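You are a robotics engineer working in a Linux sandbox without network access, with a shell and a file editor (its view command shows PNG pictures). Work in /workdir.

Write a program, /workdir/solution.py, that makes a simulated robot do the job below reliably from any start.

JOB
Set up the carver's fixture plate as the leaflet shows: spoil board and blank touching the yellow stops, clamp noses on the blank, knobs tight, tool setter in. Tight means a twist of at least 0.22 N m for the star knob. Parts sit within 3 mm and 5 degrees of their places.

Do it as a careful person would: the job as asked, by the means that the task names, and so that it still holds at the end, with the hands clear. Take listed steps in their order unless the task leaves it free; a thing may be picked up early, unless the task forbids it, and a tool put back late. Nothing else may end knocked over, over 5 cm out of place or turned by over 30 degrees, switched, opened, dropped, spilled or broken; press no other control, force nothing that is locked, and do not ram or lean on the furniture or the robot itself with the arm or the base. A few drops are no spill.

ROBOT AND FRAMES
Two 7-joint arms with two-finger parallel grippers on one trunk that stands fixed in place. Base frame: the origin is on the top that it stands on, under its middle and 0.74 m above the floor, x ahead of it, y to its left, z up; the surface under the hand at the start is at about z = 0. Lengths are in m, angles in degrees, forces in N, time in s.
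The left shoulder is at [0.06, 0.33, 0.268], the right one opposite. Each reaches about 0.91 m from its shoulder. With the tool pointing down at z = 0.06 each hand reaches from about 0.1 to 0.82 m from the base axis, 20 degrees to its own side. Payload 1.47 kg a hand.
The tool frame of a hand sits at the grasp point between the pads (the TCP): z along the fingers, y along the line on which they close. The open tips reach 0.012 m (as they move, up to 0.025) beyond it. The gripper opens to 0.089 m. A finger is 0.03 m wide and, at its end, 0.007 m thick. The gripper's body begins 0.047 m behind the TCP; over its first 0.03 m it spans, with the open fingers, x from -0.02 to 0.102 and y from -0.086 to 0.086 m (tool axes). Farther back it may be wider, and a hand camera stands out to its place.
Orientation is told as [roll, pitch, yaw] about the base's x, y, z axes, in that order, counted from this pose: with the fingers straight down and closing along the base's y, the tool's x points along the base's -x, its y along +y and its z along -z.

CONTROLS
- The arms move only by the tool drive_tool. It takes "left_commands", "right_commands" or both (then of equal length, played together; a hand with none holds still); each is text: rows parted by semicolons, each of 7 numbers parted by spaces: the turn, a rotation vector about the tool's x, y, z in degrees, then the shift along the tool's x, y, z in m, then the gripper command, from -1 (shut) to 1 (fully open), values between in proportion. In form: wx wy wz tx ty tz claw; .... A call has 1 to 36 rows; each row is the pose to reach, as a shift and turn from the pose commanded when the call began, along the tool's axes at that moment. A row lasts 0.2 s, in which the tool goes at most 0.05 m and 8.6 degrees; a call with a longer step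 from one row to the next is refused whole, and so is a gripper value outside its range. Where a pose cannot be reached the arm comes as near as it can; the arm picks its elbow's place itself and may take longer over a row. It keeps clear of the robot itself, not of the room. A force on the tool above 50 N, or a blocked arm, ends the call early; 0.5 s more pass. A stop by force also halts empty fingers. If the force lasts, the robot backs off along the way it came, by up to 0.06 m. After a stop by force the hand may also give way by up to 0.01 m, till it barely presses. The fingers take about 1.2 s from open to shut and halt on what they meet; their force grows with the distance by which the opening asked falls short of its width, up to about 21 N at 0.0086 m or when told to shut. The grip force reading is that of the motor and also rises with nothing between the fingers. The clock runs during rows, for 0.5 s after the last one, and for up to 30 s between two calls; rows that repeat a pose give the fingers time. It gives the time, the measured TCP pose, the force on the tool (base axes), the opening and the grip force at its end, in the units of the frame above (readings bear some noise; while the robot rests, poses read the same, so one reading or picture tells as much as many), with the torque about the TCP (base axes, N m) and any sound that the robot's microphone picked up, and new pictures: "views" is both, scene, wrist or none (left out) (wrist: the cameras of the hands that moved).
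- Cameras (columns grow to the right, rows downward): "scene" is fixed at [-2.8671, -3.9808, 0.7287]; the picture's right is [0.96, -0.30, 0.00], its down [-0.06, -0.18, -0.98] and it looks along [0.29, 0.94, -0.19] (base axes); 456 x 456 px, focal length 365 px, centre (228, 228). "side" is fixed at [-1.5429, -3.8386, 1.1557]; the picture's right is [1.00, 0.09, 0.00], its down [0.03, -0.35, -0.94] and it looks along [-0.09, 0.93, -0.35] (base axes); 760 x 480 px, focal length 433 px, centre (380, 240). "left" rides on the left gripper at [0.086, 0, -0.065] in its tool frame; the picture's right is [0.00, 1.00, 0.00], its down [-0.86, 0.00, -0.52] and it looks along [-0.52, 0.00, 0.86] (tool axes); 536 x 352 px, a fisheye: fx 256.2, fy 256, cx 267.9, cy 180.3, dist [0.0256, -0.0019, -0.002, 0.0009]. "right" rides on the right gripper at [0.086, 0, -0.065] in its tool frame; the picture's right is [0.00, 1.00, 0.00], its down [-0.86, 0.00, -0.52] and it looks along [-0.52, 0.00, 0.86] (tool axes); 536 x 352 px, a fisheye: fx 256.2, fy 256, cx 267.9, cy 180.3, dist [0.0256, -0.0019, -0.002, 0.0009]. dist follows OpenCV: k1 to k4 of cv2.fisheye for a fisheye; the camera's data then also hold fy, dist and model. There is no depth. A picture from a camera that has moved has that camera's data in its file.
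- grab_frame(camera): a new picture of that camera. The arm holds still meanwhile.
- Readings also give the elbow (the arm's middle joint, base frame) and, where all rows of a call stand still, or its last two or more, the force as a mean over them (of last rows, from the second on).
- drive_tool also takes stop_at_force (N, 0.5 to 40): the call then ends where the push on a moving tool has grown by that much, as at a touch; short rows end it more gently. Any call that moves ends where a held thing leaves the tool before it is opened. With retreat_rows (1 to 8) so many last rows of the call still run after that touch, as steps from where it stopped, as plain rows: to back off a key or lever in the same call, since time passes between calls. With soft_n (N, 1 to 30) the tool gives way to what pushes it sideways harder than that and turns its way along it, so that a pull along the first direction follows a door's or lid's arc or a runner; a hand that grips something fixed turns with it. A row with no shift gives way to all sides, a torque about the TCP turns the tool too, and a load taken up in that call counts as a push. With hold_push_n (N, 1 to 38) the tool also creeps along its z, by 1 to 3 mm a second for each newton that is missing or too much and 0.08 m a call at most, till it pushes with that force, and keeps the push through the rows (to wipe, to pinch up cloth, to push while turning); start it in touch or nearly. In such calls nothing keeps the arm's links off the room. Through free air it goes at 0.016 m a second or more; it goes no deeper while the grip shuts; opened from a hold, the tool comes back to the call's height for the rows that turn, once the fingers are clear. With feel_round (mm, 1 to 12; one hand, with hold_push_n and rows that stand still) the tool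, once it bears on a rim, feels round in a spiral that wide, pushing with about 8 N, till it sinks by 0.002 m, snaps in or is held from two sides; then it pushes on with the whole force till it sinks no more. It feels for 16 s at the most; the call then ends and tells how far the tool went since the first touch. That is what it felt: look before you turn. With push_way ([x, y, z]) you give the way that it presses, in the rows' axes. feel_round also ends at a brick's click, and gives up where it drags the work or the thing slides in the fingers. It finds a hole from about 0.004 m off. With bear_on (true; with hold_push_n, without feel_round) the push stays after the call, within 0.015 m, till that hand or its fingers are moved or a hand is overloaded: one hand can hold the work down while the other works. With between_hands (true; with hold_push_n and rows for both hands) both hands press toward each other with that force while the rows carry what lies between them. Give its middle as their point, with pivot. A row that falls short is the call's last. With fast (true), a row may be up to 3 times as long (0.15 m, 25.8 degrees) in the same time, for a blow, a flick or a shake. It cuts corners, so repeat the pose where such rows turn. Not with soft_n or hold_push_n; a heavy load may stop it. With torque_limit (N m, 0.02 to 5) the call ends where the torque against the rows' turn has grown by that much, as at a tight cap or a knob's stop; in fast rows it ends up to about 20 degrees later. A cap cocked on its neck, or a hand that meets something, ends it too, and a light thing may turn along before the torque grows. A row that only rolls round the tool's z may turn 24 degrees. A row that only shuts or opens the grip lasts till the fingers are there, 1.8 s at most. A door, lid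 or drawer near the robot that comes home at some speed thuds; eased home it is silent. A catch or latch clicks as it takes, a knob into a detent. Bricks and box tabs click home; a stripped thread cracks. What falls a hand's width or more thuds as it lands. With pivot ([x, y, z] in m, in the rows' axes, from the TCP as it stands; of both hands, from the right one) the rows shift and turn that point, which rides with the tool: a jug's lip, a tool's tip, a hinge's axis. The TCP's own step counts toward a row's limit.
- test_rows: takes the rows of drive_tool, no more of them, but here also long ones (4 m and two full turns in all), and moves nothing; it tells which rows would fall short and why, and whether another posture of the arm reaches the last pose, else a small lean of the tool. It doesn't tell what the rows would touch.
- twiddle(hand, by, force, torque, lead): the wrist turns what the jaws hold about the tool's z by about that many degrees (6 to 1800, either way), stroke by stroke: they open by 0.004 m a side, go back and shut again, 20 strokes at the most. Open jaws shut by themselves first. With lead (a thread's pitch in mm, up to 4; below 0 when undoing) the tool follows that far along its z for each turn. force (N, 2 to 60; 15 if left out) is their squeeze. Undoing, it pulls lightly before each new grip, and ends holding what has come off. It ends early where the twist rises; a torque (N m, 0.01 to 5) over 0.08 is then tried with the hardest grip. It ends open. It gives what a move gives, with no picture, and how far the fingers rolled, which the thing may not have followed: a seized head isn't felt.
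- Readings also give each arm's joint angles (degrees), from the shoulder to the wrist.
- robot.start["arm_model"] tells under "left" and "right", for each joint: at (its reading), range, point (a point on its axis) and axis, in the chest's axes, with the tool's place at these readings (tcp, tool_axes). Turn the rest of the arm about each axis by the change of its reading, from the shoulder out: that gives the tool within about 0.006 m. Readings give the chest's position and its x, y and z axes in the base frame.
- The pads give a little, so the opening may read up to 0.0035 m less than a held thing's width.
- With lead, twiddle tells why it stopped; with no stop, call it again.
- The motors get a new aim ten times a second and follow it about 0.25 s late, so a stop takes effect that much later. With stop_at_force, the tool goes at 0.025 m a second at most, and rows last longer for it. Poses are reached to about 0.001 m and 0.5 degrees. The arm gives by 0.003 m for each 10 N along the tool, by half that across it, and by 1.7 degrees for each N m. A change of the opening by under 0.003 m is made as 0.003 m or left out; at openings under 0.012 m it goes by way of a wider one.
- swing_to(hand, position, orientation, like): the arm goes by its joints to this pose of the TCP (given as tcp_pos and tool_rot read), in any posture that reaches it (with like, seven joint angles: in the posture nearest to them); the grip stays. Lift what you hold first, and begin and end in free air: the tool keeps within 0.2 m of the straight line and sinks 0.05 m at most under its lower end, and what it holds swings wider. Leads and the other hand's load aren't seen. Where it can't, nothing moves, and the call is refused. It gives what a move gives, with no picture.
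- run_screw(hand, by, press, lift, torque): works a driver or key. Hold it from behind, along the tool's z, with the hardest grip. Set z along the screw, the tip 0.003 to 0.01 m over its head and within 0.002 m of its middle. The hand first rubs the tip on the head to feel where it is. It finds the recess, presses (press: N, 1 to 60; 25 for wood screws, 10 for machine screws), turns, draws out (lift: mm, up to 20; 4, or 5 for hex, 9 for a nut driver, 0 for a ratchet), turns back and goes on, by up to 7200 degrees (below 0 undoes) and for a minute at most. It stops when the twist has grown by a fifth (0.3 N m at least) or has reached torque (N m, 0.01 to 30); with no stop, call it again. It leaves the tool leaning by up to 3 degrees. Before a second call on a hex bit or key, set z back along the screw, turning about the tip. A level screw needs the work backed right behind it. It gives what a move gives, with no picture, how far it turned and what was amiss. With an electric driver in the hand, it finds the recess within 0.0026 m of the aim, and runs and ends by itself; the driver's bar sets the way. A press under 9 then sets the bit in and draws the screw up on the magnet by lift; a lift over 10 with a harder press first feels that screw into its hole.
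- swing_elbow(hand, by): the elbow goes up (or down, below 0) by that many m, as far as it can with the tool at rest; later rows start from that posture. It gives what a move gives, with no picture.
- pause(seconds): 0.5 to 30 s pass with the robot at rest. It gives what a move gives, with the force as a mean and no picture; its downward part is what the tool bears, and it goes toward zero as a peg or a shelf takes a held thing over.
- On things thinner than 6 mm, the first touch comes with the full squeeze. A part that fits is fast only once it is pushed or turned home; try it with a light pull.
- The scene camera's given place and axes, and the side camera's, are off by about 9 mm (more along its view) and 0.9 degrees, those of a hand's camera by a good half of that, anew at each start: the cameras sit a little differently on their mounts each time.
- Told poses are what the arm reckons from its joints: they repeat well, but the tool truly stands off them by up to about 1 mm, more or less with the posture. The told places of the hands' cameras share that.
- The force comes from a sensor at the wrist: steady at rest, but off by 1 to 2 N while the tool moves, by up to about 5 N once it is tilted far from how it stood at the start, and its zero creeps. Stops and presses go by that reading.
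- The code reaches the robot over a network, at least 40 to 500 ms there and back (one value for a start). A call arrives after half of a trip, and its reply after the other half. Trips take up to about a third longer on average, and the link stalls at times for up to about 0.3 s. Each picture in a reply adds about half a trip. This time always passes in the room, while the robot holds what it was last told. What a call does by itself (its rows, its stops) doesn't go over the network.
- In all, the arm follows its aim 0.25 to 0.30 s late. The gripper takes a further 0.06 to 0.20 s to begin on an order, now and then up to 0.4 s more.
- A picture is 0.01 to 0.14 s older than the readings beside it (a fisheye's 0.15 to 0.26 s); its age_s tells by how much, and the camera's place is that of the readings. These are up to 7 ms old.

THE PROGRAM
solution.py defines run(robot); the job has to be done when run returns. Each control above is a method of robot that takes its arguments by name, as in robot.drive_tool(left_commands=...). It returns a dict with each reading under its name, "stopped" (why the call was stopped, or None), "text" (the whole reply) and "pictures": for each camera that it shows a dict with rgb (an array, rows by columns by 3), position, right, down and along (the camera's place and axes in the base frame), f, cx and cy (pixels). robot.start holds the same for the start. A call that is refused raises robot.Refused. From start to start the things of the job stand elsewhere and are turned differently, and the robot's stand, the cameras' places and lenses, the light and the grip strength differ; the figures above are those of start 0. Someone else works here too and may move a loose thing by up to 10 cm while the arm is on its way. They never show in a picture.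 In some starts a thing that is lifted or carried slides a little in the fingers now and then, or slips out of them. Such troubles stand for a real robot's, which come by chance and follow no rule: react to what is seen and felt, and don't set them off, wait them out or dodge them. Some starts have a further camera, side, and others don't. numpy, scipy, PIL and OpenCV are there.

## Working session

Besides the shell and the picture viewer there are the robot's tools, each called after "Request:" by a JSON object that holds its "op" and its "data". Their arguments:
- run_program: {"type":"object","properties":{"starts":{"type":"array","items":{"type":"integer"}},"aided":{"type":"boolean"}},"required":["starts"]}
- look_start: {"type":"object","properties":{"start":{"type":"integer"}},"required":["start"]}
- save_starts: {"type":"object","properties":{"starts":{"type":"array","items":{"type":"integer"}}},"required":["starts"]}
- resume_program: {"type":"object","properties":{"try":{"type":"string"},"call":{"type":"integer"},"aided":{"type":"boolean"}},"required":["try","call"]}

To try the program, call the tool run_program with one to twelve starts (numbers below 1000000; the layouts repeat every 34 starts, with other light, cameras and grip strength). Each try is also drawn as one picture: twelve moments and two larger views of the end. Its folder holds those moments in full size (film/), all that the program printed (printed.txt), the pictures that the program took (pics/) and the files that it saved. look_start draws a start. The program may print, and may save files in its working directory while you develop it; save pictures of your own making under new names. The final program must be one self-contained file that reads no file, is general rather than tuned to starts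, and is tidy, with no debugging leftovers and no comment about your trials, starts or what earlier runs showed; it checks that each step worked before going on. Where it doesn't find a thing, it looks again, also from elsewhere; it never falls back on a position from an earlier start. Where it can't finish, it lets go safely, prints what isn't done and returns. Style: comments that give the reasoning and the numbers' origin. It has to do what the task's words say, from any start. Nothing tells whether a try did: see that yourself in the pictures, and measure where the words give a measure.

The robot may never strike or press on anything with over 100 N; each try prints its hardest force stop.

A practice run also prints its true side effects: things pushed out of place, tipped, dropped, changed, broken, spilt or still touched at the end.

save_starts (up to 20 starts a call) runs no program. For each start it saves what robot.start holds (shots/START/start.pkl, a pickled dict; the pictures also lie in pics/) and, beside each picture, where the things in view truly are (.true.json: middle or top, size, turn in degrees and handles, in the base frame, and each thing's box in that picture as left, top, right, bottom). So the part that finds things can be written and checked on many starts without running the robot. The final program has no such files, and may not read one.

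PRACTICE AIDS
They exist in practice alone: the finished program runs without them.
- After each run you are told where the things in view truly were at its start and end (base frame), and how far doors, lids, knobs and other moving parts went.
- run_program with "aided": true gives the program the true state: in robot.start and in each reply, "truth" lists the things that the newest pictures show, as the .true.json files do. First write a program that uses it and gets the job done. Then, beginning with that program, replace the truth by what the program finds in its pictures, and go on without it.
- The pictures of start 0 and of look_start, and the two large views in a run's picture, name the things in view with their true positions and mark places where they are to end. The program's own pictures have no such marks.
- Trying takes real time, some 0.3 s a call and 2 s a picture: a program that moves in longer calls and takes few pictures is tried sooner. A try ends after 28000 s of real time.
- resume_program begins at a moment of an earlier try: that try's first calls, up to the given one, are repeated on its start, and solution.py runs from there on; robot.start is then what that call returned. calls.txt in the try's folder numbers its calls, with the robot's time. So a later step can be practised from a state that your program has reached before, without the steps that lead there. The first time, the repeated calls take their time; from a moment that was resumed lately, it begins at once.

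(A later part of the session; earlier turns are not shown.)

View /workdir/v/e.png

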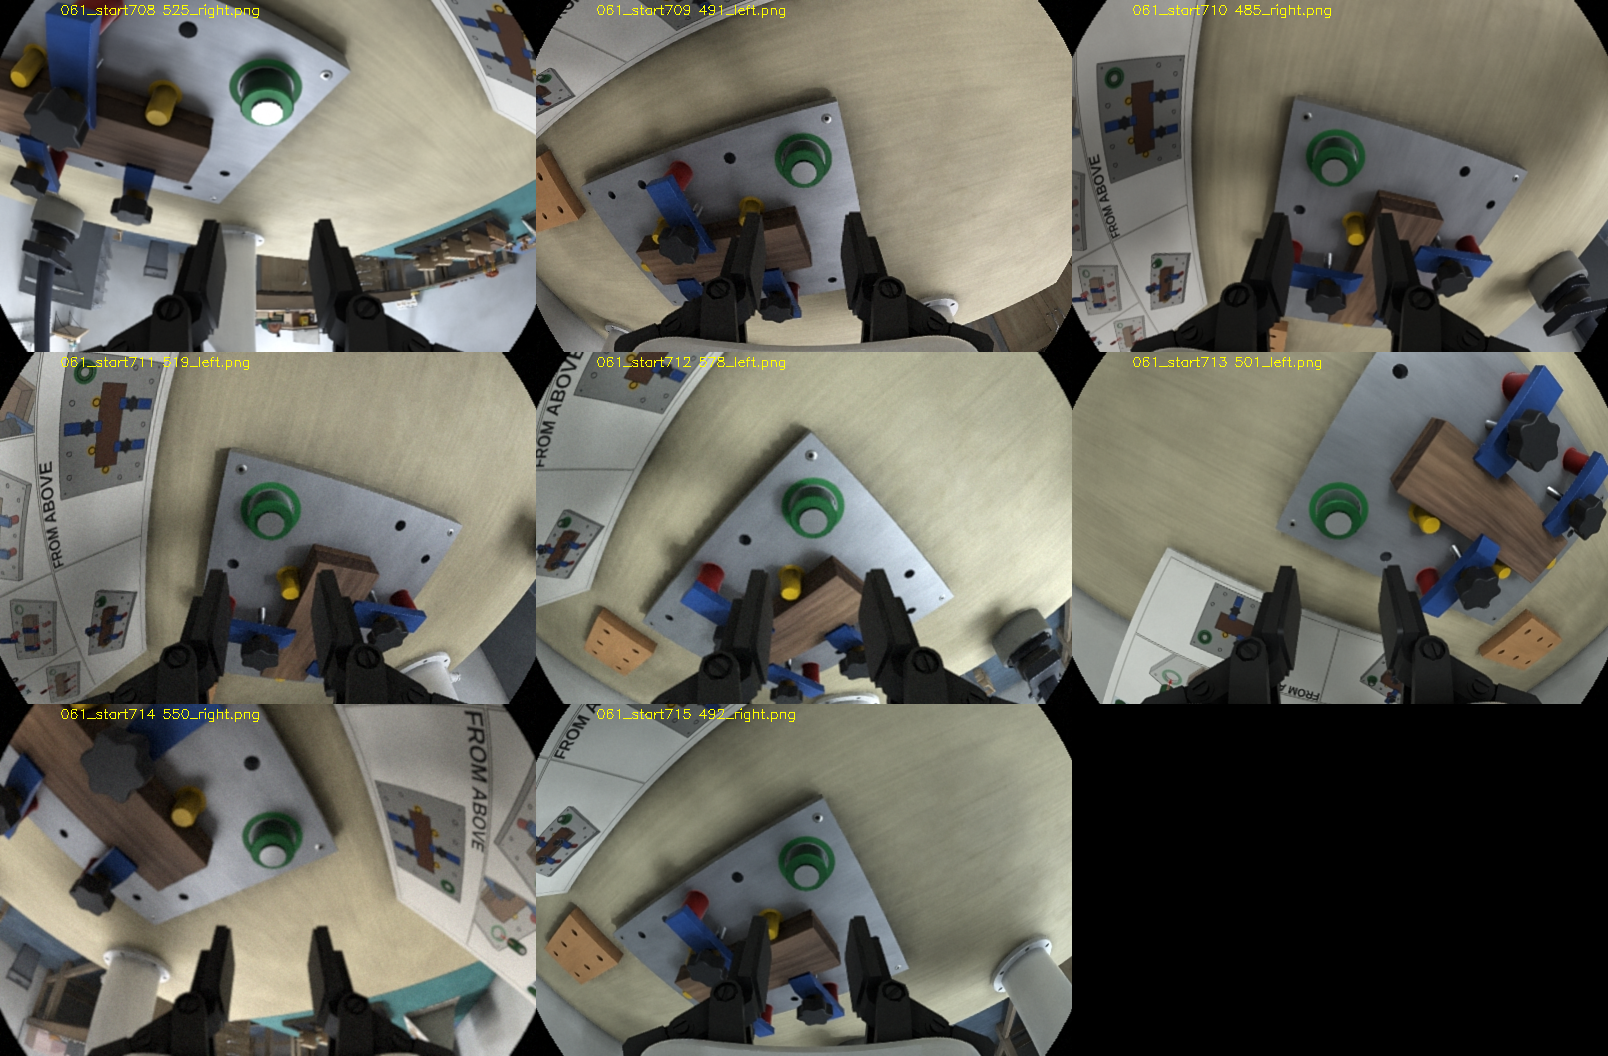

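Request:
{"op": "run_program", "data": {"starts": [716,717,718,719,720,721,722,723,724]}}

```text
start 716: the program ran to its end; ended at 1374 s after 488 calls; force stops 0; side effects: none; picture: runs/062_start716/film.png
truly, at the start (base frame, m): yellow stop middle [0.306, 0.445, 0.018], turned -7.0 degrees; red heel post middle [0.428, 0.669, 0.021], turned 43.0 degrees; blue strap clamp middle [0.397, -0.202, 0.005], turned -23.0 degrees; yellow stop middle [0.451, 0.188, 0.018], turned 10.0 degrees; red heel post middle [0.186, 0.298, 0.021], turned 8.0 degrees; blue strap clamp middle [0.433, -0.036, 0.005], turned -11.0 degrees; yellow stop middle [0.295, 0.356, 0.008], turned 57.0 degrees; red heel post middle [0.465, 0.104, 0.021], turned 45.0 degrees; blue strap clamp middle [0.226, -0.16, 0.005], turned -116.0 degrees; spoil board middle [0.155, 0.507, 0.005], turned -144.0 degrees; thick carving blank middle [0.359, 0.464, 0.009], turned -91.0 degrees; green tool setter middle [0.076, 0.072, 0.016], turned -144.0 degrees; star knob middle [0.229, 0.021, 0.012], turned -157.0 degrees; star knob middle [0.16, 0.179, 0.012], turned 73.0 degrees; star knob middle [0.379, -0.286, 0.012], turned -156.0 degrees; leaflet middle [0.624, 0.092, 0.133], turned -88.0 degrees
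truly, at the end (base frame, m): red heel post middle [0.421, 0.198, 0.026], turned -22.0 degrees; blue strap clamp middle [0.274, 0.15, 0.051], turned -90.0 degrees; yellow stop middle [0.37, 0.249, 0.023], turned 11.0 degrees; red heel post middle [0.245, 0.246, 0.026], turned 8.0 degrees; blue strap clamp middle [0.275, 0.245, 0.051], turned -90.0 degrees; yellow stop middle [0.37, 0.148, 0.023], turned 124.0 degrees; red heel post middle [0.245, 0.15, 0.026], turned -39.0 degrees; blue strap clamp middle [0.393, 0.198, 0.051], turned 90.0 degrees; spoil board middle [0.334, 0.199, 0.023], turned -90.0 degrees; thick carving blank middle [0.334, 0.198, 0.037], turned 90.0 degrees; green tool setter middle [0.403, 0.09, 0.026], turned -175.0 degrees; star knob middle [0.383, 0.198, 0.067], turned -45.0 degrees; star knob middle [0.283, 0.15, 0.067], turned -141.0 degrees; star knob middle [0.283, 0.246, 0.067], turned -63.0 degrees
blank: no hand can get at it.
red heel post: the fingers did not close on it.
The fixture is set up.

start 717: the program ran to its end; ended at 1318 s after 434 calls; force stops 0; side effects: none; picture: runs/062_start717/film.png
truly, at the start (base frame, m): yellow stop middle [0.068, 0.175, 0.018], turned -4.0 degrees; red heel post middle [0.523, 0.397, 0.021], turned -47.0 degrees; blue strap clamp middle [0.469, -0.391, 0.005], turned 156.0 degrees; yellow stop middle [0.411, 0.471, 0.018], turned 143.0 degrees; red heel post middle [0.257, 0.355, 0.021], turned 49.0 degrees; blue strap clamp middle [0.37, -0.266, 0.005], turned 118.0 degrees; yellow stop middle [0.201, 0.242, 0.018], turned 28.0 degrees; red heel post middle [0.513, 0.129, 0.021], turned 4.0 degrees; spoil board middle [0.258, 0.257, 0.005], turned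 -89.0 degrees; thick carving blank middle [0.341, 0.313, 0.009], turned -90.0 degrees; green tool setter middle [0.29, -0.227, 0.016], turned -86.0 degrees; star knob middle [0.334, -0.392, 0.012], turned -2.0 degrees; star knob middle [0.453, -0.258, 0.012], turned 88.0 degrees; star knob middle [0.223, -0.252, 0.012], turned -95.0 degrees; leaflet middle [0.615, -0.142, 0.133], turned -89.0 degrees; drilled post block middle [0.453, 0.273, 0.01], turned -90.0 degrees
truly, at the end (base frame, m): yellow stop middle [0.37, -0.052, 0.023], turned 8.0 degrees; red heel post middle [0.245, 0.046, 0.026], turned -179.0 degrees; blue strap clamp middle [0.274, -0.05, 0.051], turned -90.0 degrees; yellow stop middle [0.333, 0.097, 0.023], turned 43.0 degrees; red heel post middle [0.421, -0.002, 0.026], turned -25.0 degrees; blue strap clamp middle [0.393, -0.002, 0.051], turned 90.0 degrees; yellow stop middle [0.37, 0.048, 0.023], turned 28.0 degrees; blue strap clamp middle [0.274, 0.046, 0.051], turned -90.0 degrees; thick carving blank middle [0.334, -0.002, 0.037], turned -90.0 degrees; green tool setter middle [0.403, -0.11, 0.026], turned -125.0 degrees; star knob middle [0.283, 0.046, 0.067], turned 102.0 degrees; star knob middle [0.283, -0.05, 0.067], turned -112.0 degrees; star knob middle [0.383, -0.002, 0.067], turned 91.0 degrees
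strap clamp: it did not come up with the hand.
The fixture is set up.

start 718: the program ran to its end; ended at 1224 s after 410 calls; force stops 0; side effects: none; picture: runs/062_start718/film.png
truly, at the start (base frame, m): yellow stop middle [0.548, 0.063, 0.018], turned -154.0 degrees; red heel post middle [0.655, 0.131, 0.021], turned 87.0 degrees; blue strap clamp middle [0.437, -0.309, 0.005], turned 57.0 degrees; yellow stop middle [0.478, -0.004, 0.018], turned -26.0 degrees; red heel post middle [0.472, -0.059, 0.021], turned -170.0 degrees; blue strap clamp middle [0.374, -0.426, 0.005], turned -168.0 degrees; yellow stop middle [0.587, 0.096, 0.018], turned -123.0 degrees; red heel post middle [0.248, 0.139, 0.021], turned -121.0 degrees; blue strap clamp middle [0.31, -0.301, 0.005], turned 118.0 degrees; spoil board middle [0.116, 0.136, 0.005], turned -128.0 degrees; thick carving blank middle [0.347, 0.173, 0.009], turned -85.0 degrees; green tool setter middle [0.21, -0.448, 0.016], turned 65.0 degrees; star knob middle [0.171, -0.033, 0.012], turned 109.0 degrees; star knob middle [0.422, -0.522, 0.012], turned 63.0 degrees; star knob middle [0.188, -0.247, 0.012], turned -52.0 degrees; leaflet middle [0.624, -0.184, 0.133], turned -91.0 degrees
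truly, at the end (base frame, m): yellow stop middle [0.333, -0.003, 0.023], turned -114.0 degrees; blue strap clamp middle [0.274, -0.054, 0.051], turned -90.0 degrees; yellow stop middle [0.37, -0.052, 0.023], turned -47.0 degrees; red heel post middle [0.245, -0.15, 0.026], turned 173.0 degrees; blue strap clamp middle [0.274, -0.15, 0.051], turned -90.0 degrees; yellow stop middle [0.37, -0.152, 0.023], turned 169.0 degrees; red heel post middle [0.245, -0.054, 0.026], turned 100.0 degrees; blue strap clamp middle [0.392, -0.102, 0.051], turned 90.0 degrees; spoil board middle [0.334, -0.101, 0.023], turned 90.0 degrees; thick carving blank middle [0.334, -0.101, 0.037], turned -90.0 degrees; green tool setter middle [0.403, -0.209, 0.026], turned 101.0 degrees; star knob middle [0.383, -0.102, 0.067], turned -42.0 degrees; star knob middle [0.283, -0.054, 0.067], turned -87.0 degrees; star knob middle [0.283, -0.15, 0.067], turned 103.0 degrees
The fixture is set up.

start 719: the program ran to its end; ended at 1331 s after 422 calls; force stops 0; side effects: none; picture: runs/062_start719/film.png
truly, at the start (base frame, m): yellow stop middle [0.625, 0.458, 0.018], turned 171.0 degrees; red heel post middle [0.274, 0.592, 0.021], turned 77.0 degrees; blue strap clamp middle [0.365, 0.003, 0.005], turned 139.0 degrees; yellow stop middle [0.286, 0.388, 0.018], turned -77.0 degrees; red heel post middle [0.503, 0.616, 0.021], turned -141.0 degrees; blue strap clamp middle [0.489, -0.104, 0.005], turned -52.0 degrees; yellow stop middle [0.292, 0.487, 0.018], turned -137.0 degrees; red heel post middle [0.49, 0.322, 0.021], turned -8.0 degrees; blue strap clamp middle [0.301, -0.11, 0.005], turned 40.0 degrees; spoil board middle [0.171, 0.531, 0.005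], turned 109.0 degrees; thick carving blank middle [0.351, 0.451, 0.009], turned -88.0 degrees; green tool setter middle [0.485, 0.01, 0.016], turned 172.0 degrees; star knob middle [0.131, 0.059, 0.012], turned -3.0 degrees; star knob middle [0.341, -0.182, 0.012], turned -5.0 degrees; star knob middle [0.201, -0.22, 0.012], turned 7.0 degrees; drilled post block middle [0.453, 0.473, 0.01], turned -90.0 degrees
truly, at the end (base frame, m): yellow stop middle [0.37, 0.148, 0.023], turned 70.0 degrees; red heel post middle [0.421, 0.198, 0.026], turned -87.0 degrees; blue strap clamp middle [0.274, 0.15, 0.051], turned -91.0 degrees; yellow stop middle [0.37, 0.248, 0.023], turned -176.0 degrees; red heel post middle [0.245, 0.246, 0.026], turned 59.0 degrees; blue strap clamp middle [0.274, 0.247, 0.051], turned -90.0 degrees; red heel post middle [0.245, 0.15, 0.026], turned -74.0 degrees; blue strap clamp middle [0.392, 0.198, 0.051], turned 89.0 degrees; spoil board middle [0.334, 0.199, 0.023], turned 90.0 degrees; thick carving blank middle [0.334, 0.198, 0.037], turned -90.0 degrees; green tool setter middle [0.403, 0.089, 0.026], turned 179.0 degrees; star knob middle [0.283, 0.15, 0.067], turned 161.0 degrees; star knob middle [0.383, 0.198, 0.067], turned 77.0 degrees; star knob middle [0.283, 0.246, 0.067], turned 122.0 degrees
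yellow stop: no hand can get at it.
star knob: it is no longer where it was.
star knob: it is no longer where it was.
The fixture is set up.

start 720: the program ran to its end; ended at 1374 s after 438 calls; force stops 0; side effects: none; picture: runs/062_start720/film.png
truly, at the start (base frame, m): yellow stop middle [0.174, 0.247, 0.018], turned 16.0 degrees; red heel post middle [0.476, 0.3, 0.021], turned 48.0 degrees; blue strap clamp middle [0.525, -0.173, 0.005], turned -96.0 degrees; yellow stop middle [0.532, 0.575, 0.018], turned -29.0 degrees; red heel post middle [0.61, 0.441, 0.021], turned -145.0 degrees; blue strap clamp middle [0.145, -0.034, 0.005], turned -143.0 degrees; yellow stop middle [0.225, 0.542, 0.018], turned 14.0 degrees; red heel post middle [0.265, 0.588, 0.021], turned -178.0 degrees; blue strap clamp middle [0.152, 0.055, 0.005], turned 105.0 degrees; spoil board middle [0.134, 0.511, 0.005], turned 99.0 degrees; thick carving blank middle [0.346, 0.487, 0.009], turned -90.0 degrees; green tool setter middle [0.31, -0.169, 0.016], turned -71.0 degrees; star knob middle [0.29, -0.107, 0.012], turned -9.0 degrees; star knob middle [0.277, -0.234, 0.012], turned 109.0 degrees; star knob middle [0.478, -0.241, 0.012], turned 169.0 degrees; drilled post block middle [0.453, 0.473, 0.01], turned -90.0 degrees
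truly, at the end (base frame, m): yellow stop middle [0.369, 0.148, 0.023], turned 56.0 degrees; red heel post middle [0.245, 0.15, 0.026], turned -49.0 degrees; blue strap clamp middle [0.275, 0.15, 0.051], turned -90.0 degrees; red heel post middle [0.245, 0.246, 0.026], turned 172.0 degrees; blue strap clamp middle [0.275, 0.246, 0.051], turned -90.0 degrees; yellow stop middle [0.369, 0.248, 0.023], turned -31.0 degrees; red heel post middle [0.421, 0.198, 0.026], turned 45.0 degrees; blue strap clamp middle [0.393, 0.197, 0.051], turned 90.0 degrees; spoil board middle [0.333, 0.198, 0.023], turned 90.0 degrees; thick carving blank middle [0.333, 0.198, 0.037], turned 90.0 degrees; green tool setter middle [0.403, 0.09, 0.026], turned -106.0 degrees; star knob middle [0.383, 0.198, 0.067], turned 165.0 degrees; star knob middle [0.283, 0.15, 0.067], turned -83.0 degrees; star knob middle [0.283, 0.246, 0.067], turned -76.0 degrees
strap clamp: the fingers did not close on it.
The fixture is set up.

start 721: the program ran to its end; ended at 1406 s after 416 calls; force stops 0; side effects: none; picture: runs/062_start721/film.png
truly, at the start (base frame, m): yellow stop middle [0.18, 0.275, 0.018], turned -3.0 degrees; red heel post middle [0.521, 0.375, 0.021], turned -147.0 degrees; blue strap clamp middle [0.327, -0.397, 0.005], turned 128.0 degrees; yellow stop middle [0.329, 0.43, 0.018], turned -92.0 degrees; red heel post middle [0.549, 0.253, 0.021], turned -101.0 degrees; blue strap clamp middle [0.157, -0.256, 0.005], turned 76.0 degrees; yellow stop middle [0.489, 0.119, 0.018], turned 89.0 degrees; red heel post middle [0.473, -0.031, 0.021], turned 60.0 degrees; blue strap clamp middle [0.187, -0.466, 0.005], turned -71.0 degrees; spoil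 board middle [0.146, 0.168, 0.005], turned 18.0 degrees; thick carving blank middle [0.358, 0.285, 0.009], turned -90.0 degrees; green tool setter middle [0.165, -0.178, 0.016], turned 31.0 degrees; star knob middle [0.454, -0.177, 0.012], turned 1.0 degrees; star knob middle [0.436, -0.273, 0.012], turned 151.0 degrees; star knob middle [0.28, -0.249, 0.012], turned -96.0 degrees; leaflet middle [0.613, -0.046, 0.133], turned -91.0 degrees
truly, at the end (base frame, m): yellow stop middle [0.37, -0.052, 0.023], turned -33.0 degrees; red heel post middle [0.421, -0.002, 0.026], turned 152.0 degrees; blue strap clamp middle [0.274, 0.047, 0.051], turned -90.0 degrees; yellow stop middle [0.333, 0.097, 0.023], turned 161.0 degrees; red heel post middle [0.245, -0.05, 0.026], turned -151.0 degrees; blue strap clamp middle [0.392, -0.002, 0.051], turned 90.0 degrees; yellow stop middle [0.37, 0.048, 0.023], turned 116.0 degrees; red heel post middle [0.245, 0.046, 0.026], turned -41.0 degrees; blue strap clamp middle [0.275, -0.05, 0.051], turned -90.0 degrees; spoil board middle [0.334, -0.001, 0.023], turned 90.0 degrees; thick carving blank middle [0.334, -0.002, 0.037], turned -90.0 degrees; green tool setter middle [0.403, -0.11, 0.026], turned 9.0 degrees; star knob middle [0.283, 0.046, 0.067], turned 152.0 degrees; star knob middle [0.283, -0.05, 0.067], turned -48.0 degrees; star knob middle [0.383, -0.002, 0.067], turned -14.0 degrees
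red heel post: it did not come up with the hand.
The fixture is set up.

start 722: the program ran to its end; ended at 1384 s after 459 calls; force stops 0; side effects: none; picture: runs/062_start722/film.png
truly, at the start (base frame, m): yellow stop middle [0.159, 0.202, 0.018], turned 51.0 degrees; red heel post middle [0.339, 0.407, 0.021], turned -87.0 degrees; blue strap clamp middle [0.181, -0.409, 0.005], turned 140.0 degrees; yellow stop middle [0.463, 0.459, 0.018], turned 124.0 degrees; red heel post middle [0.537, 0.378, 0.011], turned -8.0 degrees; blue strap clamp middle [0.361, -0.495, 0.005], turned -49.0 degrees; yellow stop middle [0.466, 0.389, 0.018], turned -129.0 degrees; red heel post middle [0.18, 0.152, 0.021], turned 96.0 degrees; blue strap clamp middle [0.394, -0.213, 0.005], turned -53.0 degrees; spoil board middle [0.267, 0.266, 0.005], turned -90.0 degrees; thick carving blank middle [0.38, 0.278, 0.009], turned -109.0 degrees; green tool setter middle [0.349, -0.32, 0.016], turned -35.0 degrees; star knob middle [0.297, -0.227, 0.012], turned 36.0 degrees; star knob middle [0.457, -0.312, 0.012], turned 107.0 degrees; star knob middle [0.14, -0.208, 0.012], turned -55.0 degrees; leaflet middle [0.609, -0.108, 0.133], turned -87.0 degrees
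truly, at the end (base frame, m): yellow stop middle [0.37, -0.052, 0.023], turned 51.0 degrees; red heel post middle [0.245, -0.05, 0.026], turned 113.0 degrees; blue strap clamp middle [0.274, -0.05, 0.051], turned -90.0 degrees; yellow stop middle [0.333, 0.097, 0.023], turned 57.0 degrees; red heel post middle [0.245, 0.046, 0.026], turned -28.0 degrees; blue strap clamp middle [0.273, 0.046, 0.051], turned -90.0 degrees; yellow stop middle [0.37, 0.048, 0.023], turned 100.0 degrees; red heel post middle [0.421, -0.002, 0.026], turned 18.0 degrees; blue strap clamp middle [0.393, -0.002, 0.051], turned 89.0 degrees; spoil board middle [0.334, -0.001, 0.023], turned -90.0 degrees; thick carving blank middle [0.334, -0.001, 0.037], turned -90.0 degrees; green tool setter middle [0.404, -0.109, 0.026], turned -12.0 degrees; star knob middle [0.383, -0.002, 0.067], turned 124.0 degrees; star knob middle [0.283, 0.046, 0.067], turned -106.0 degrees; star knob middle [0.283, -0.05, 0.067], turned 58.0 degrees
red heel post: the fingers did not close on it.
The fixture is set up.

start 723: the program ran to its end; ended at 1572 s after 504 calls; force stops 1, the hardest at 50 N; side effects: none; picture: runs/062_start723/film.png
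truly, at the start (base frame, m): yellow stop middle [0.282, 0.478, 0.018], turned -88.0 degrees; red heel post middle [0.365, 0.526, 0.021], turned 118.0 degrees; blue strap clamp middle [0.473, 0.059, 0.005], turned -3.0 degrees; yellow stop middle [0.096, 0.123, 0.018], turned -95.0 degrees; red heel post middle [0.114, 0.259, 0.021], turned -60.0 degrees; blue strap clamp middle [0.427, -0.242, 0.005], turned 66.0 degrees; yellow stop middle [0.552, 0.37, 0.018], turned 87.0 degrees; red heel post middle [0.199, 0.298, 0.021], turned -155.0 degrees; blue strap clamp middle [0.126, -0.077, 0.005], turned 94.0 degrees; spoil board middle [0.272, 0.352, 0.005], turned -88.0 degrees; thick carving blank middle [0.354, 0.385, 0.009], turned -87.0 degrees; green tool setter middle [0.444, -0.085, 0.016], turned 160.0 degrees; star knob middle [0.224, -0.108, 0.012], turned -46.0 degrees; star knob middle [0.364, -0.126, 0.012], turned 165.0 degrees; star knob middle [0.163, -0.198, 0.012], turned 75.0 degrees; drilled post block middle [0.453, 0.373, 0.01], turned -90.0 degrees
truly, at the end (base frame, m): yellow stop middle [0.37, 0.148, 0.023], turned -146.0 degrees; red heel post middle [0.421, 0.098, 0.026], turned 16.0 degrees; blue strap clamp middle [0.273, 0.146, 0.051], turned -90.0 degrees; yellow stop middle [0.37, 0.048, 0.023], turned -115.0 degrees; red heel post middle [0.245, 0.05, 0.026], turned -157.0 degrees; blue strap clamp middle [0.273, 0.05, 0.051], turned -90.0 degrees; blue strap clamp middle [0.393, 0.098, 0.051], turned 90.0 degrees; spoil board middle [0.334, 0.099, 0.023], turned 90.0 degrees; thick carving blank middle [0.334, 0.098, 0.037], turned -90.0 degrees; green tool setter middle [0.403, -0.01, 0.026], turned 153.0 degrees; star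 knob middle [0.383, 0.098, 0.067], turned 29.0 degrees; star knob middle [0.283, 0.146, 0.067], turned 58.0 degrees; star knob middle [0.283, 0.05, 0.067], turned 71.0 degrees
strap clamp: it did not come up with the hand.
star knob: it does not meet the stud's tip.
star knob: the hand caught on something as it rose.
The fixture is set up.

start 724: the program ran to its end; ended at 1433 s after 479 calls; force stops 0; side effects: none; picture: runs/062_start724/film.png
truly, at the start (base frame, m): yellow stop middle [0.584, 0.189, 0.018], turned -169.0 degrees; red heel post middle [0.545, 0.129, 0.021], turned -126.0 degrees; blue strap clamp middle [0.334, -0.345, 0.005], turned -70.0 degrees; yellow stop middle [0.086, -0.024, 0.018], turned 5.0 degrees; red heel post middle [0.47, -0.07, 0.021], turned 36.0 degrees; blue strap clamp middle [0.143, -0.104, 0.005], turned -120.0 degrees; yellow stop middle [0.536, 0.324, 0.018], turned -65.0 degrees; red heel post middle [0.143, 0.016, 0.021], turned -116.0 degrees; blue strap clamp middle [0.574, -0.417, 0.005], turned 65.0 degrees; spoil board middle [0.163, 0.19, 0.005], turned 80.0 degrees; thick carving blank middle [0.291, 0.187, 0.009], turned -87.0 degrees; green tool setter middle [0.175, -0.312, 0.016], turned 22.0 degrees; star knob middle [0.485, -0.433, 0.012], turned 88.0 degrees; star knob middle [0.231, -0.416, 0.012], turned -26.0 degrees; star knob middle [0.33, -0.482, 0.012], turned 145.0 degrees; drilled post block middle [0.453, 0.173, 0.01], turned -90.0 degrees
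truly, at the end (base frame, m): yellow stop middle [0.37, -0.052, 0.023], turned 155.0 degrees; red heel post middle [0.421, -0.102, 0.026], turned 137.0 degrees; blue strap clamp middle [0.274, -0.053, 0.051], turned -90.0 degrees; yellow stop middle [0.37, -0.152, 0.023], turned -43.0 degrees; red heel post middle [0.245, -0.15, 0.026], turned 21.0 degrees; blue strap clamp middle [0.393, -0.102, 0.051], turned 91.0 degrees; yellow stop middle [0.333, -0.003, 0.023], turned -116.0 degrees; red heel post middle [0.245, -0.054, 0.026], turned -126.0 degrees; blue strap clamp middle [0.274, -0.15, 0.051], turned -90.0 degrees; spoil board middle [0.334, -0.102, 0.023], turned -90.0 degrees; thick carving blank middle [0.334, -0.102, 0.037], turned -90.0 degrees; green tool setter middle [0.402, -0.21, 0.026], turned 12.0 degrees; star knob middle [0.383, -0.102, 0.067], turned 16.0 degrees; star knob middle [0.283, -0.15, 0.067], turned 147.0 degrees; star knob middle [0.283, -0.054, 0.067], turned -15.0 degrees
strap clamp: the right arm finds no free way.
strap clamp: the right arm finds no free way.
strap clamp: the fingers did not close on it.
The fixture is set up.
```

```bash
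cd /workdir && wc -l src/*.py && cat src/a_parts.py
```

```text
   291 src/a_parts.py
   588 src/b_vision.py
   483 src/c_motion.py
   362 src/d_bench.py
    57 src/dev.py
   290 src/e_plans.py
   493 src/f_job.py
  2564 total
"""Set up the carver's fixture plate in the leaflet's order.

Stops, spoil board, blank, heel posts, clamps, knobs and tool setter are found with the hand
cameras by fitting their outlines, carried by whichever arm has room, and seated by touch.
Lengths are in m and angles in degrees unless a name says otherwise; poses are 4 x 4 matrices.
"""
import collections
import copy
import functools
import itertools

import cv2
import numpy as np
from numpy.linalg import inv, norm
from scipy.ndimage import maximum_filter1d
from scipy.optimize import least_squares
from scipy.sparse.csgraph import dijkstra
from scipy.spatial import ConvexHull
from scipy.spatial.distance import cdist
from scipy.spatial.transform import Rotation

# ------------------------------------------------------------------------------------ geometry

X, Y, Z = np.eye(3)


class Trouble(Exception):
    """A step did not work out; the message says why."""


def pose(rotation=np.eye(3), position=(0, 0, 0)):
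    T = np.eye(4)
    T[:3, :3], T[:3, 3] = rotation, position
    return T


def shift(position):
    return pose(position=position)


def turn(axis, degrees):
    return pose(Rotation.from_rotvec(np.multiply(axis, degrees), degrees=True).as_matrix())


def apply(T, points):
    return np.asarray(points) @ T[:3, :3].T + T[:3, 3]


def unit(v):
    return v / (norm(v, axis=-1, keepdims=True) + 1e-12)


def angle(u, v):
    return np.degrees(np.arccos(np.clip(unit(u) @ unit(v), -1, 1)))


def rotation_between(A, B):
    """Rotation vector (radians, base axes) that takes pose A's axes to pose B's."""
    return Rotation.from_matrix(B[:3, :3] @ A[:3, :3].T).as_rotvec()


def blend(A, B, share):
    R = Rotation.from_rotvec(share * rotation_between(A, B)).as_matrix() @ A[:3, :3]
    return pose(R, A[:3, 3] + share * (B[:3, 3] - A[:3, 3]))


def ramp(value, low, high):
    return np.clip((value - low) / (high - low), 0, 1)


def disc(radius):
    return cv2.getStructuringElement(cv2.MORPH_ELLIPSE, (2 * radius + 1,) * 2)


def lathe(*profile):
    """Corners of a convex turned body, from (radius, height) pairs."""
    a = np.radians(np.arange(0, 360, 15))
    return np.vstack([np.c_[r * np.cos(a), r * np.sin(a), np.full(len(a), z)] for r, z in profile])


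def box(low, high):
    return np.array(list(itertools.product(*zip(low, high))))


def slab(length, width, height):
    return box((-length / 2, -width / 2, 0), (length / 2, width / 2, height))


def beyond(corners, points):
    """How far points lie outside a convex body as seen from above, below zero inside."""
    sides = ConvexHull(corners[:, :2]).equations
    return (points[..., :2] @ sides[:, :2].T + sides[:, 2]).max(-1)


def skin(pieces, spacing=0.004):
    """Points that cover the surfaces of convex pieces, for clearance checks."""
    points = []
    for piece in pieces:
        for a, b, c in piece[ConvexHull(piece).simplices]:
            n = int(max(norm(b - a), norm(c - a), norm(c - b)) / spacing) + 1
            i, j = np.triu_indices(n + 1)
            points.append(a + np.outer(i / n, b - a) + np.outer((j - i) / n, c - a))
    points = np.vstack(points)
    return points[np.unique(np.round(points / spacing * 1.3), axis=0, return_index=True)[1]]


# ------------------------------------------------------------------------------- the kit's parts
# All sizes are those of the kit, measured from close views with a calibrated hand camera.
# A part's frame has its origin in the middle of its underside and z up as it is fitted.

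class Shape:
    """A kind of part.

    pieces: convex bodies in its colour;
    marks: bodies in another colour, each with the side from which it hides the pieces;
    rests: (turn, yaws, rarity) for each way it can lie on a level top;
    pinches: (closing axis, width, point to hold, how far the tips may pass below that point);
    spin: the turn about z after which it looks the same again;
    reversed: the turn that stands the pieces on their heads in the same place, which only the marks give away.
    """

    def __init__(self, name, pieces, rests, pinches=(), spin=360, marks=(), count=1):
        self.name, self.pieces, self.rests, self.pinches = name, pieces, rests, pinches
        self.spin, self.marks, self.count, self.kind = spin, marks, count, self
        self.corners = np.vstack(list(pieces) + [corners for corners, _ in marks])
        self.height = self.corners[:, 2].max()
        self.middle = Z * self.height / 2
        self.radius = norm(self.corners - self.middle, axis=1).max()
        self.skin = skin(pieces)
        self.reversed = shift((pieces[0][:, 2].min() + pieces[0][:, 2].max()) * Z) @ UPSIDE_DOWN

    def looking(self, pieces):
        """The same kind of part with another outline."""
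        other = copy.copy(self)
        other.pieces, other.marks = pieces, ()
        return other

    def lowest(self, T):
        return apply(T, self.corners)[:, 2].min()

    def resting(self, turned, xy, level):
        """The pose with the given turn, its middle over xy and its lowest point on level."""
        return shift([*(np.asarray(xy[:2]) - apply(turned, self.middle)[:2]), level - self.lowest(turned)]) @ turned


UPRIGHT, UPSIDE_DOWN, ON_SIDE, ON_END = np.eye(4), turn(X, 180), turn(X, 90), turn(Y, -90)
ROUND = 15
ROUND_RESTS = [(UPRIGHT, [0], 0), (ON_END, range(0, 360, 20), 0.03), (UPSIDE_DOWN, [0], 0.1)]
FLAT_RESTS, EDGE_RESTS = [(UPRIGHT, range(0, 180, 10), 0)], [(ON_SIDE, range(0, 180, 10), 0.05)]
SPIGOT = 0.013


def pin_shape(name, radius, height):
    """The tips end 6 mm above the head's shoulder, and so above the plate; lying, it can also be held endwise."""
    pieces = [lathe((0.0033, 0), (0.0045, 0.002), (0.0045, SPIGOT)), lathe((radius, SPIGOT), (radius, height))]
    pinches = [(Y, 2 * radius, 0.029 * Z, 0.01), (Z, height, height / 2 * Z, 0.006)]
    return Shape(name, pieces, ROUND_RESTS, pinches, ROUND, count=3)


def board_shape(name, thickness):
    """Held 25 mm off the middle, the fingers come down between the studs and the stops; on edge, by its faces."""
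    pinches = [(axis, width, np.array([x, 0, thickness / 2]), 0.003)
               for axis, width in ((Y, 0.056), (Z, thickness)) for x in (0, -0.025, 0.025, -0.05, 0.05, -0.075, 0.075)]
    return Shape(name, [slab(0.18, 0.056, thickness)], FLAT_RESTS, pinches, 180)


STOP = pin_shape("yellow stop", 0.008, 0.036)
POST = pin_shape("red heel post", 0.011, 0.041)
SPOIL = board_shape("spoil board", 0.010)
BLANK = board_shape("blank", 0.018)
BLOCK = Shape("post block", [slab(0.17, 0.096, 0.02)], FLAT_RESTS)

# The clamp's x points to its bevelled nose; the hole lies off the middle, toward the nose.
CLAMP_HOLE = np.array([0.009, 0, 0])
CLAMP = Shape(
    "strap clamp",
    [np.array([(x, y, z) for y in (-0.012, 0.012)
               for x, z in ((0.041, 0), (0.041, 0.003), (0.028, 0.01), (-0.041, 0.01), (-0.041, 0))])],
    [(UPRIGHT, range(0, 360, 12), 0), (ON_END, range(0, 360, 30), 0.1),
     (ON_SIDE, range(0, 360, 12), 0.2), (inv(ON_SIDE), range(0, 360, 12), 0.2)],
    [(axis, width, np.array([x, 0, 0.005]), 0.003)
     for x in (0.009, -0.008, 0.021, -0.028) for axis, width in ((Y, 0.024), (Z, 0.01))]
    + [(X, 0.082, 0.005 * Z, 0.004)],
    marks=[(lathe((0.0045, 0.01)) + CLAMP_HOLE, Z), (lathe((0.0045, 0)) + CLAMP_HOLE, -Z)], count=3)

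# Six lobes round a core, on a brass hub. The first lobe lies on x, so pads along y meet two each.
# Toppled, it stands on one lobe or two, or leans at 52 degrees on two and the hub.
KNOB = Shape(
    "star knob",
    [lathe((0.0145, 0.011), (0.0145, 0.023))]
    + [apply(turn(Z, a), lathe((0.005, 0.011), (0.005, 0.023))[::2] + 0.0125 * X) for a in range(0, 360, 60)],
    [(UPRIGHT, range(0, 60, 15), 0), (UPSIDE_DOWN, range(0, 60, 15), 0.1)]
    + [(toppled, range(0, 360, 20), 0.1) for toppled in (ON_END, ON_SIDE, turn(X, 52))],
    [(Y, 0.032, 0.017 * Z, 0.008), (Z, 0.023, 0.0115 * Z, 0.008)], 60,
    [(lathe((0.008, 0), (0.008, 0.011)), 0 * Z)], count=3)

SETTER = Shape("tool setter", [lathe((0.0152, 0), (0.016, 0.0008), (0.016, 0.0255))],
               [(UPRIGHT, [0], 0), (ON_END, range(0, 360, 20), 0.1), (UPSIDE_DOWN, [0], 0.1)],
               [(Y, 0.032, 0.02 * Z, 0.007)], ROUND, [(lathe((0.009, 0.0255), (0.009, 0.031)), Z)])

PINS, BOARDS, WOODS = (STOP, POST), (SPOIL, BLANK), (SPOIL, BLANK, BLOCK)
COLOURS = [(STOP,), (POST,), WOODS, (CLAMP,), (KNOB,), (SETTER,)]
SHAPES = sum(COLOURS, ())

# The plate's frame has its origin on the top face, under the blank's middle, with x toward the
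# leaflet and y toward the end stop, as the leaflet's view from above has it.
PLATE_TOP = 0.018
PLATE_BODY = box((-0.11, -0.145, -PLATE_TOP), (0.11, 0.145, 0))
STOP_HOLES = [(0, 0.0982), (0.0362, 0.05), (0.0362, -0.05)]
# A pin can shift this far off its hole's axis before it bears on the wall.
PLAY = 0.0008
POST_HOLES = [(0.088, 0), (-0.088, 0.048), (-0.088, -0.048)]
POCKET, POCKET_DEPTH = (0.07, -0.108), 0.008
SUNK = {STOP: SPIGOT, POST: SPIGOT, SETTER: POCKET_DEPTH}
STACK = SPOIL.height + BLANK.height
STUDS = [(0.05, 0), (-0.05, 0.048), (-0.05, -0.048)]
STUD_HEIGHT = 0.045
STUD_BODIES = [lathe((0.004, 0), (0.004, STUD_HEIGHT)) + (*xy, 0) for xy in STUDS]
PLAIN_HOLES = [(0.088, 0.1), (0.088, 0.05), (0.088, -0.05), (-0.04, 0.125), (-0.04, -0.125),
               (-0.088, 0.1), (-0.088, 0), (-0.088, -0.1)]
# Circles to sight on: (middle, outer radius, the part whose colour it has).
DARK = "dark hole"
RINGS = ([(xy, 0.012, STOP) for xy in STOP_HOLES] + [(xy, 0.012, POST) for xy in POST_HOLES]
         + [(POCKET, 0.0233, SETTER)])
CIRCLES = RINGS + [(xy, 0.0049, DARK) for xy in PLAIN_HOLES]

# The leaflet leans back on a stand, at 60 degrees; its frame has its origin in the middle of its foot.
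LEAFLET_BODY = np.array([(x, y, z) for y in (-0.21, 0.21) for x, z in ((0, 0), (0.15, 0.265), (0.193, 0))])
LEAFLET_FACES = np.vstack([np.unique(ConvexHull(LEAFLET_BODY).equations.round(6), axis=0), (0, 0, 1, -0.265)])

# The robot's fixed parts as balls (x, y, z, radius): the mast's foot and bracket, its pole, which
# leans back by 1 in 4, and its head; then the column under a shoulder, from the shoulder's foot.
MAST = np.array([(0, 0, 0.02, 0.055), (0, 0, 0.07, 0.045), (0.04, 0, 0.1, 0.037), (-0.05, 0, 0.1, 0.04)]
                + [(0.03 - z / 4, 0, z, 0.025) for z in np.arange(0.13, 0.77, 0.03)] + [(-0.16, 0, 0.82, 0.07)])
COLUMN = np.array([(0, 0, 0.01, 0.068)] + [(0, 0, z, 0.057) for z in np.arange(0.05, 0.24, 0.045)])
COLUMN_BODIES = [lathe((0.066, 0), (0.066, 0.014)), lathe((0.052, 0), (0.052, 0.3))]

# ------------------------------------------------------------------------------------- the hand

FULL_OPENING = 0.089
FINGER_WIDTH = 0.03
PAD_HALF_WIDTH = FINGER_WIDTH / 2 + 0.001
NO_LOAD = np.zeros((0, 3))
# The tool's axes at zero roll, pitch and yaw, and the camera's nominal mount, both as specified.
TOOL_DOWN = pose(np.diag([-1.0, 1, -1]))
CAMERA_MOUNT = pose(np.array([Y, unit(np.array([-0.856, 0, -0.517])), unit(np.array([-0.517, 0, 0.856]))]).T,
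                    (0.086, 0, -0.065))


def tip_reach(opening):
    """How far the tips stand beyond the TCP: they swing on links of 55 mm (from touching a top)."""
    return np.sqrt(0.055 ** 2 - ((opening - 0.017) / 2) ** 2) - 0.0296


def hand_boxes(opening):
    """The gripper as (low, high) boxes in its tool frame, sized from the other hand's pictures."""
    w, tip = opening / 2, tip_reach(opening)
    finger = [((-PAD_HALF_WIDTH, w, tip - 0.04), (PAD_HALF_WIDTH, w + 0.007, tip)),
              ((-0.009, w, tip - 0.042), (0.009, w + 0.0135, tip - 0.007)),
              ((-0.015, w - 0.004, tip - 0.058), (0.015, w + 0.025, tip - 0.04)),
              ((-0.015, 0.02, tip - 0.1), (0.015, min(w + 0.05, 0.087), tip - 0.058))]
    mirrored = [((a[0], -b[1], a[2]), (b[0], -a[1], b[2])) for a, b in finger]
    body = [((-0.024, -0.054, -0.08), (0.034, 0.054, -0.047)),
            ((-0.036, -0.054, -0.17), (0.038, 0.054, -0.08)),
            ((-0.057, -0.02, -0.125), (-0.03, 0.02, -0.078)),
            ((0.035, -0.01, -0.127), (0.08, 0.01, -0.088)),
            ((0.074, -0.016, -0.1), (0.11, 0.016, -0.062)),
            ((-0.046, -0.046, -0.29), (0.046, 0.046, -0.17))]
    return np.array(finger + mirrored + body)


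def hand_corners(opening):
    return np.vstack([box(low, high) for low, high in hand_boxes(opening)])


@functools.cache
def hand_skin(*openings):
    """Points all over the hand, with its fingers at each of the openings."""
    fingers = [box(*size) for opening in openings for size in hand_boxes(opening)[:8]]
    return np.vstack([skin(fingers, 0.004), skin([box(*size) for size in hand_boxes(0)[8:]], 0.009),
                      *(hand_corners(opening) for opening in openings)])


@functools.cache
def hand_shell(opening):
    """A coarser skin, for keeping the hand off the walls and the leaflet."""
    return np.vstack([skin([box(*size) for size in hand_boxes(opening)[:-1]], 0.025), hand_corners(opening)[:-8]])


def tool_pose(position, yaw, pitch=0):
    return shift(position) @ turn(Z, yaw) @ turn(Y, pitch) @ TOOL_DOWN
```

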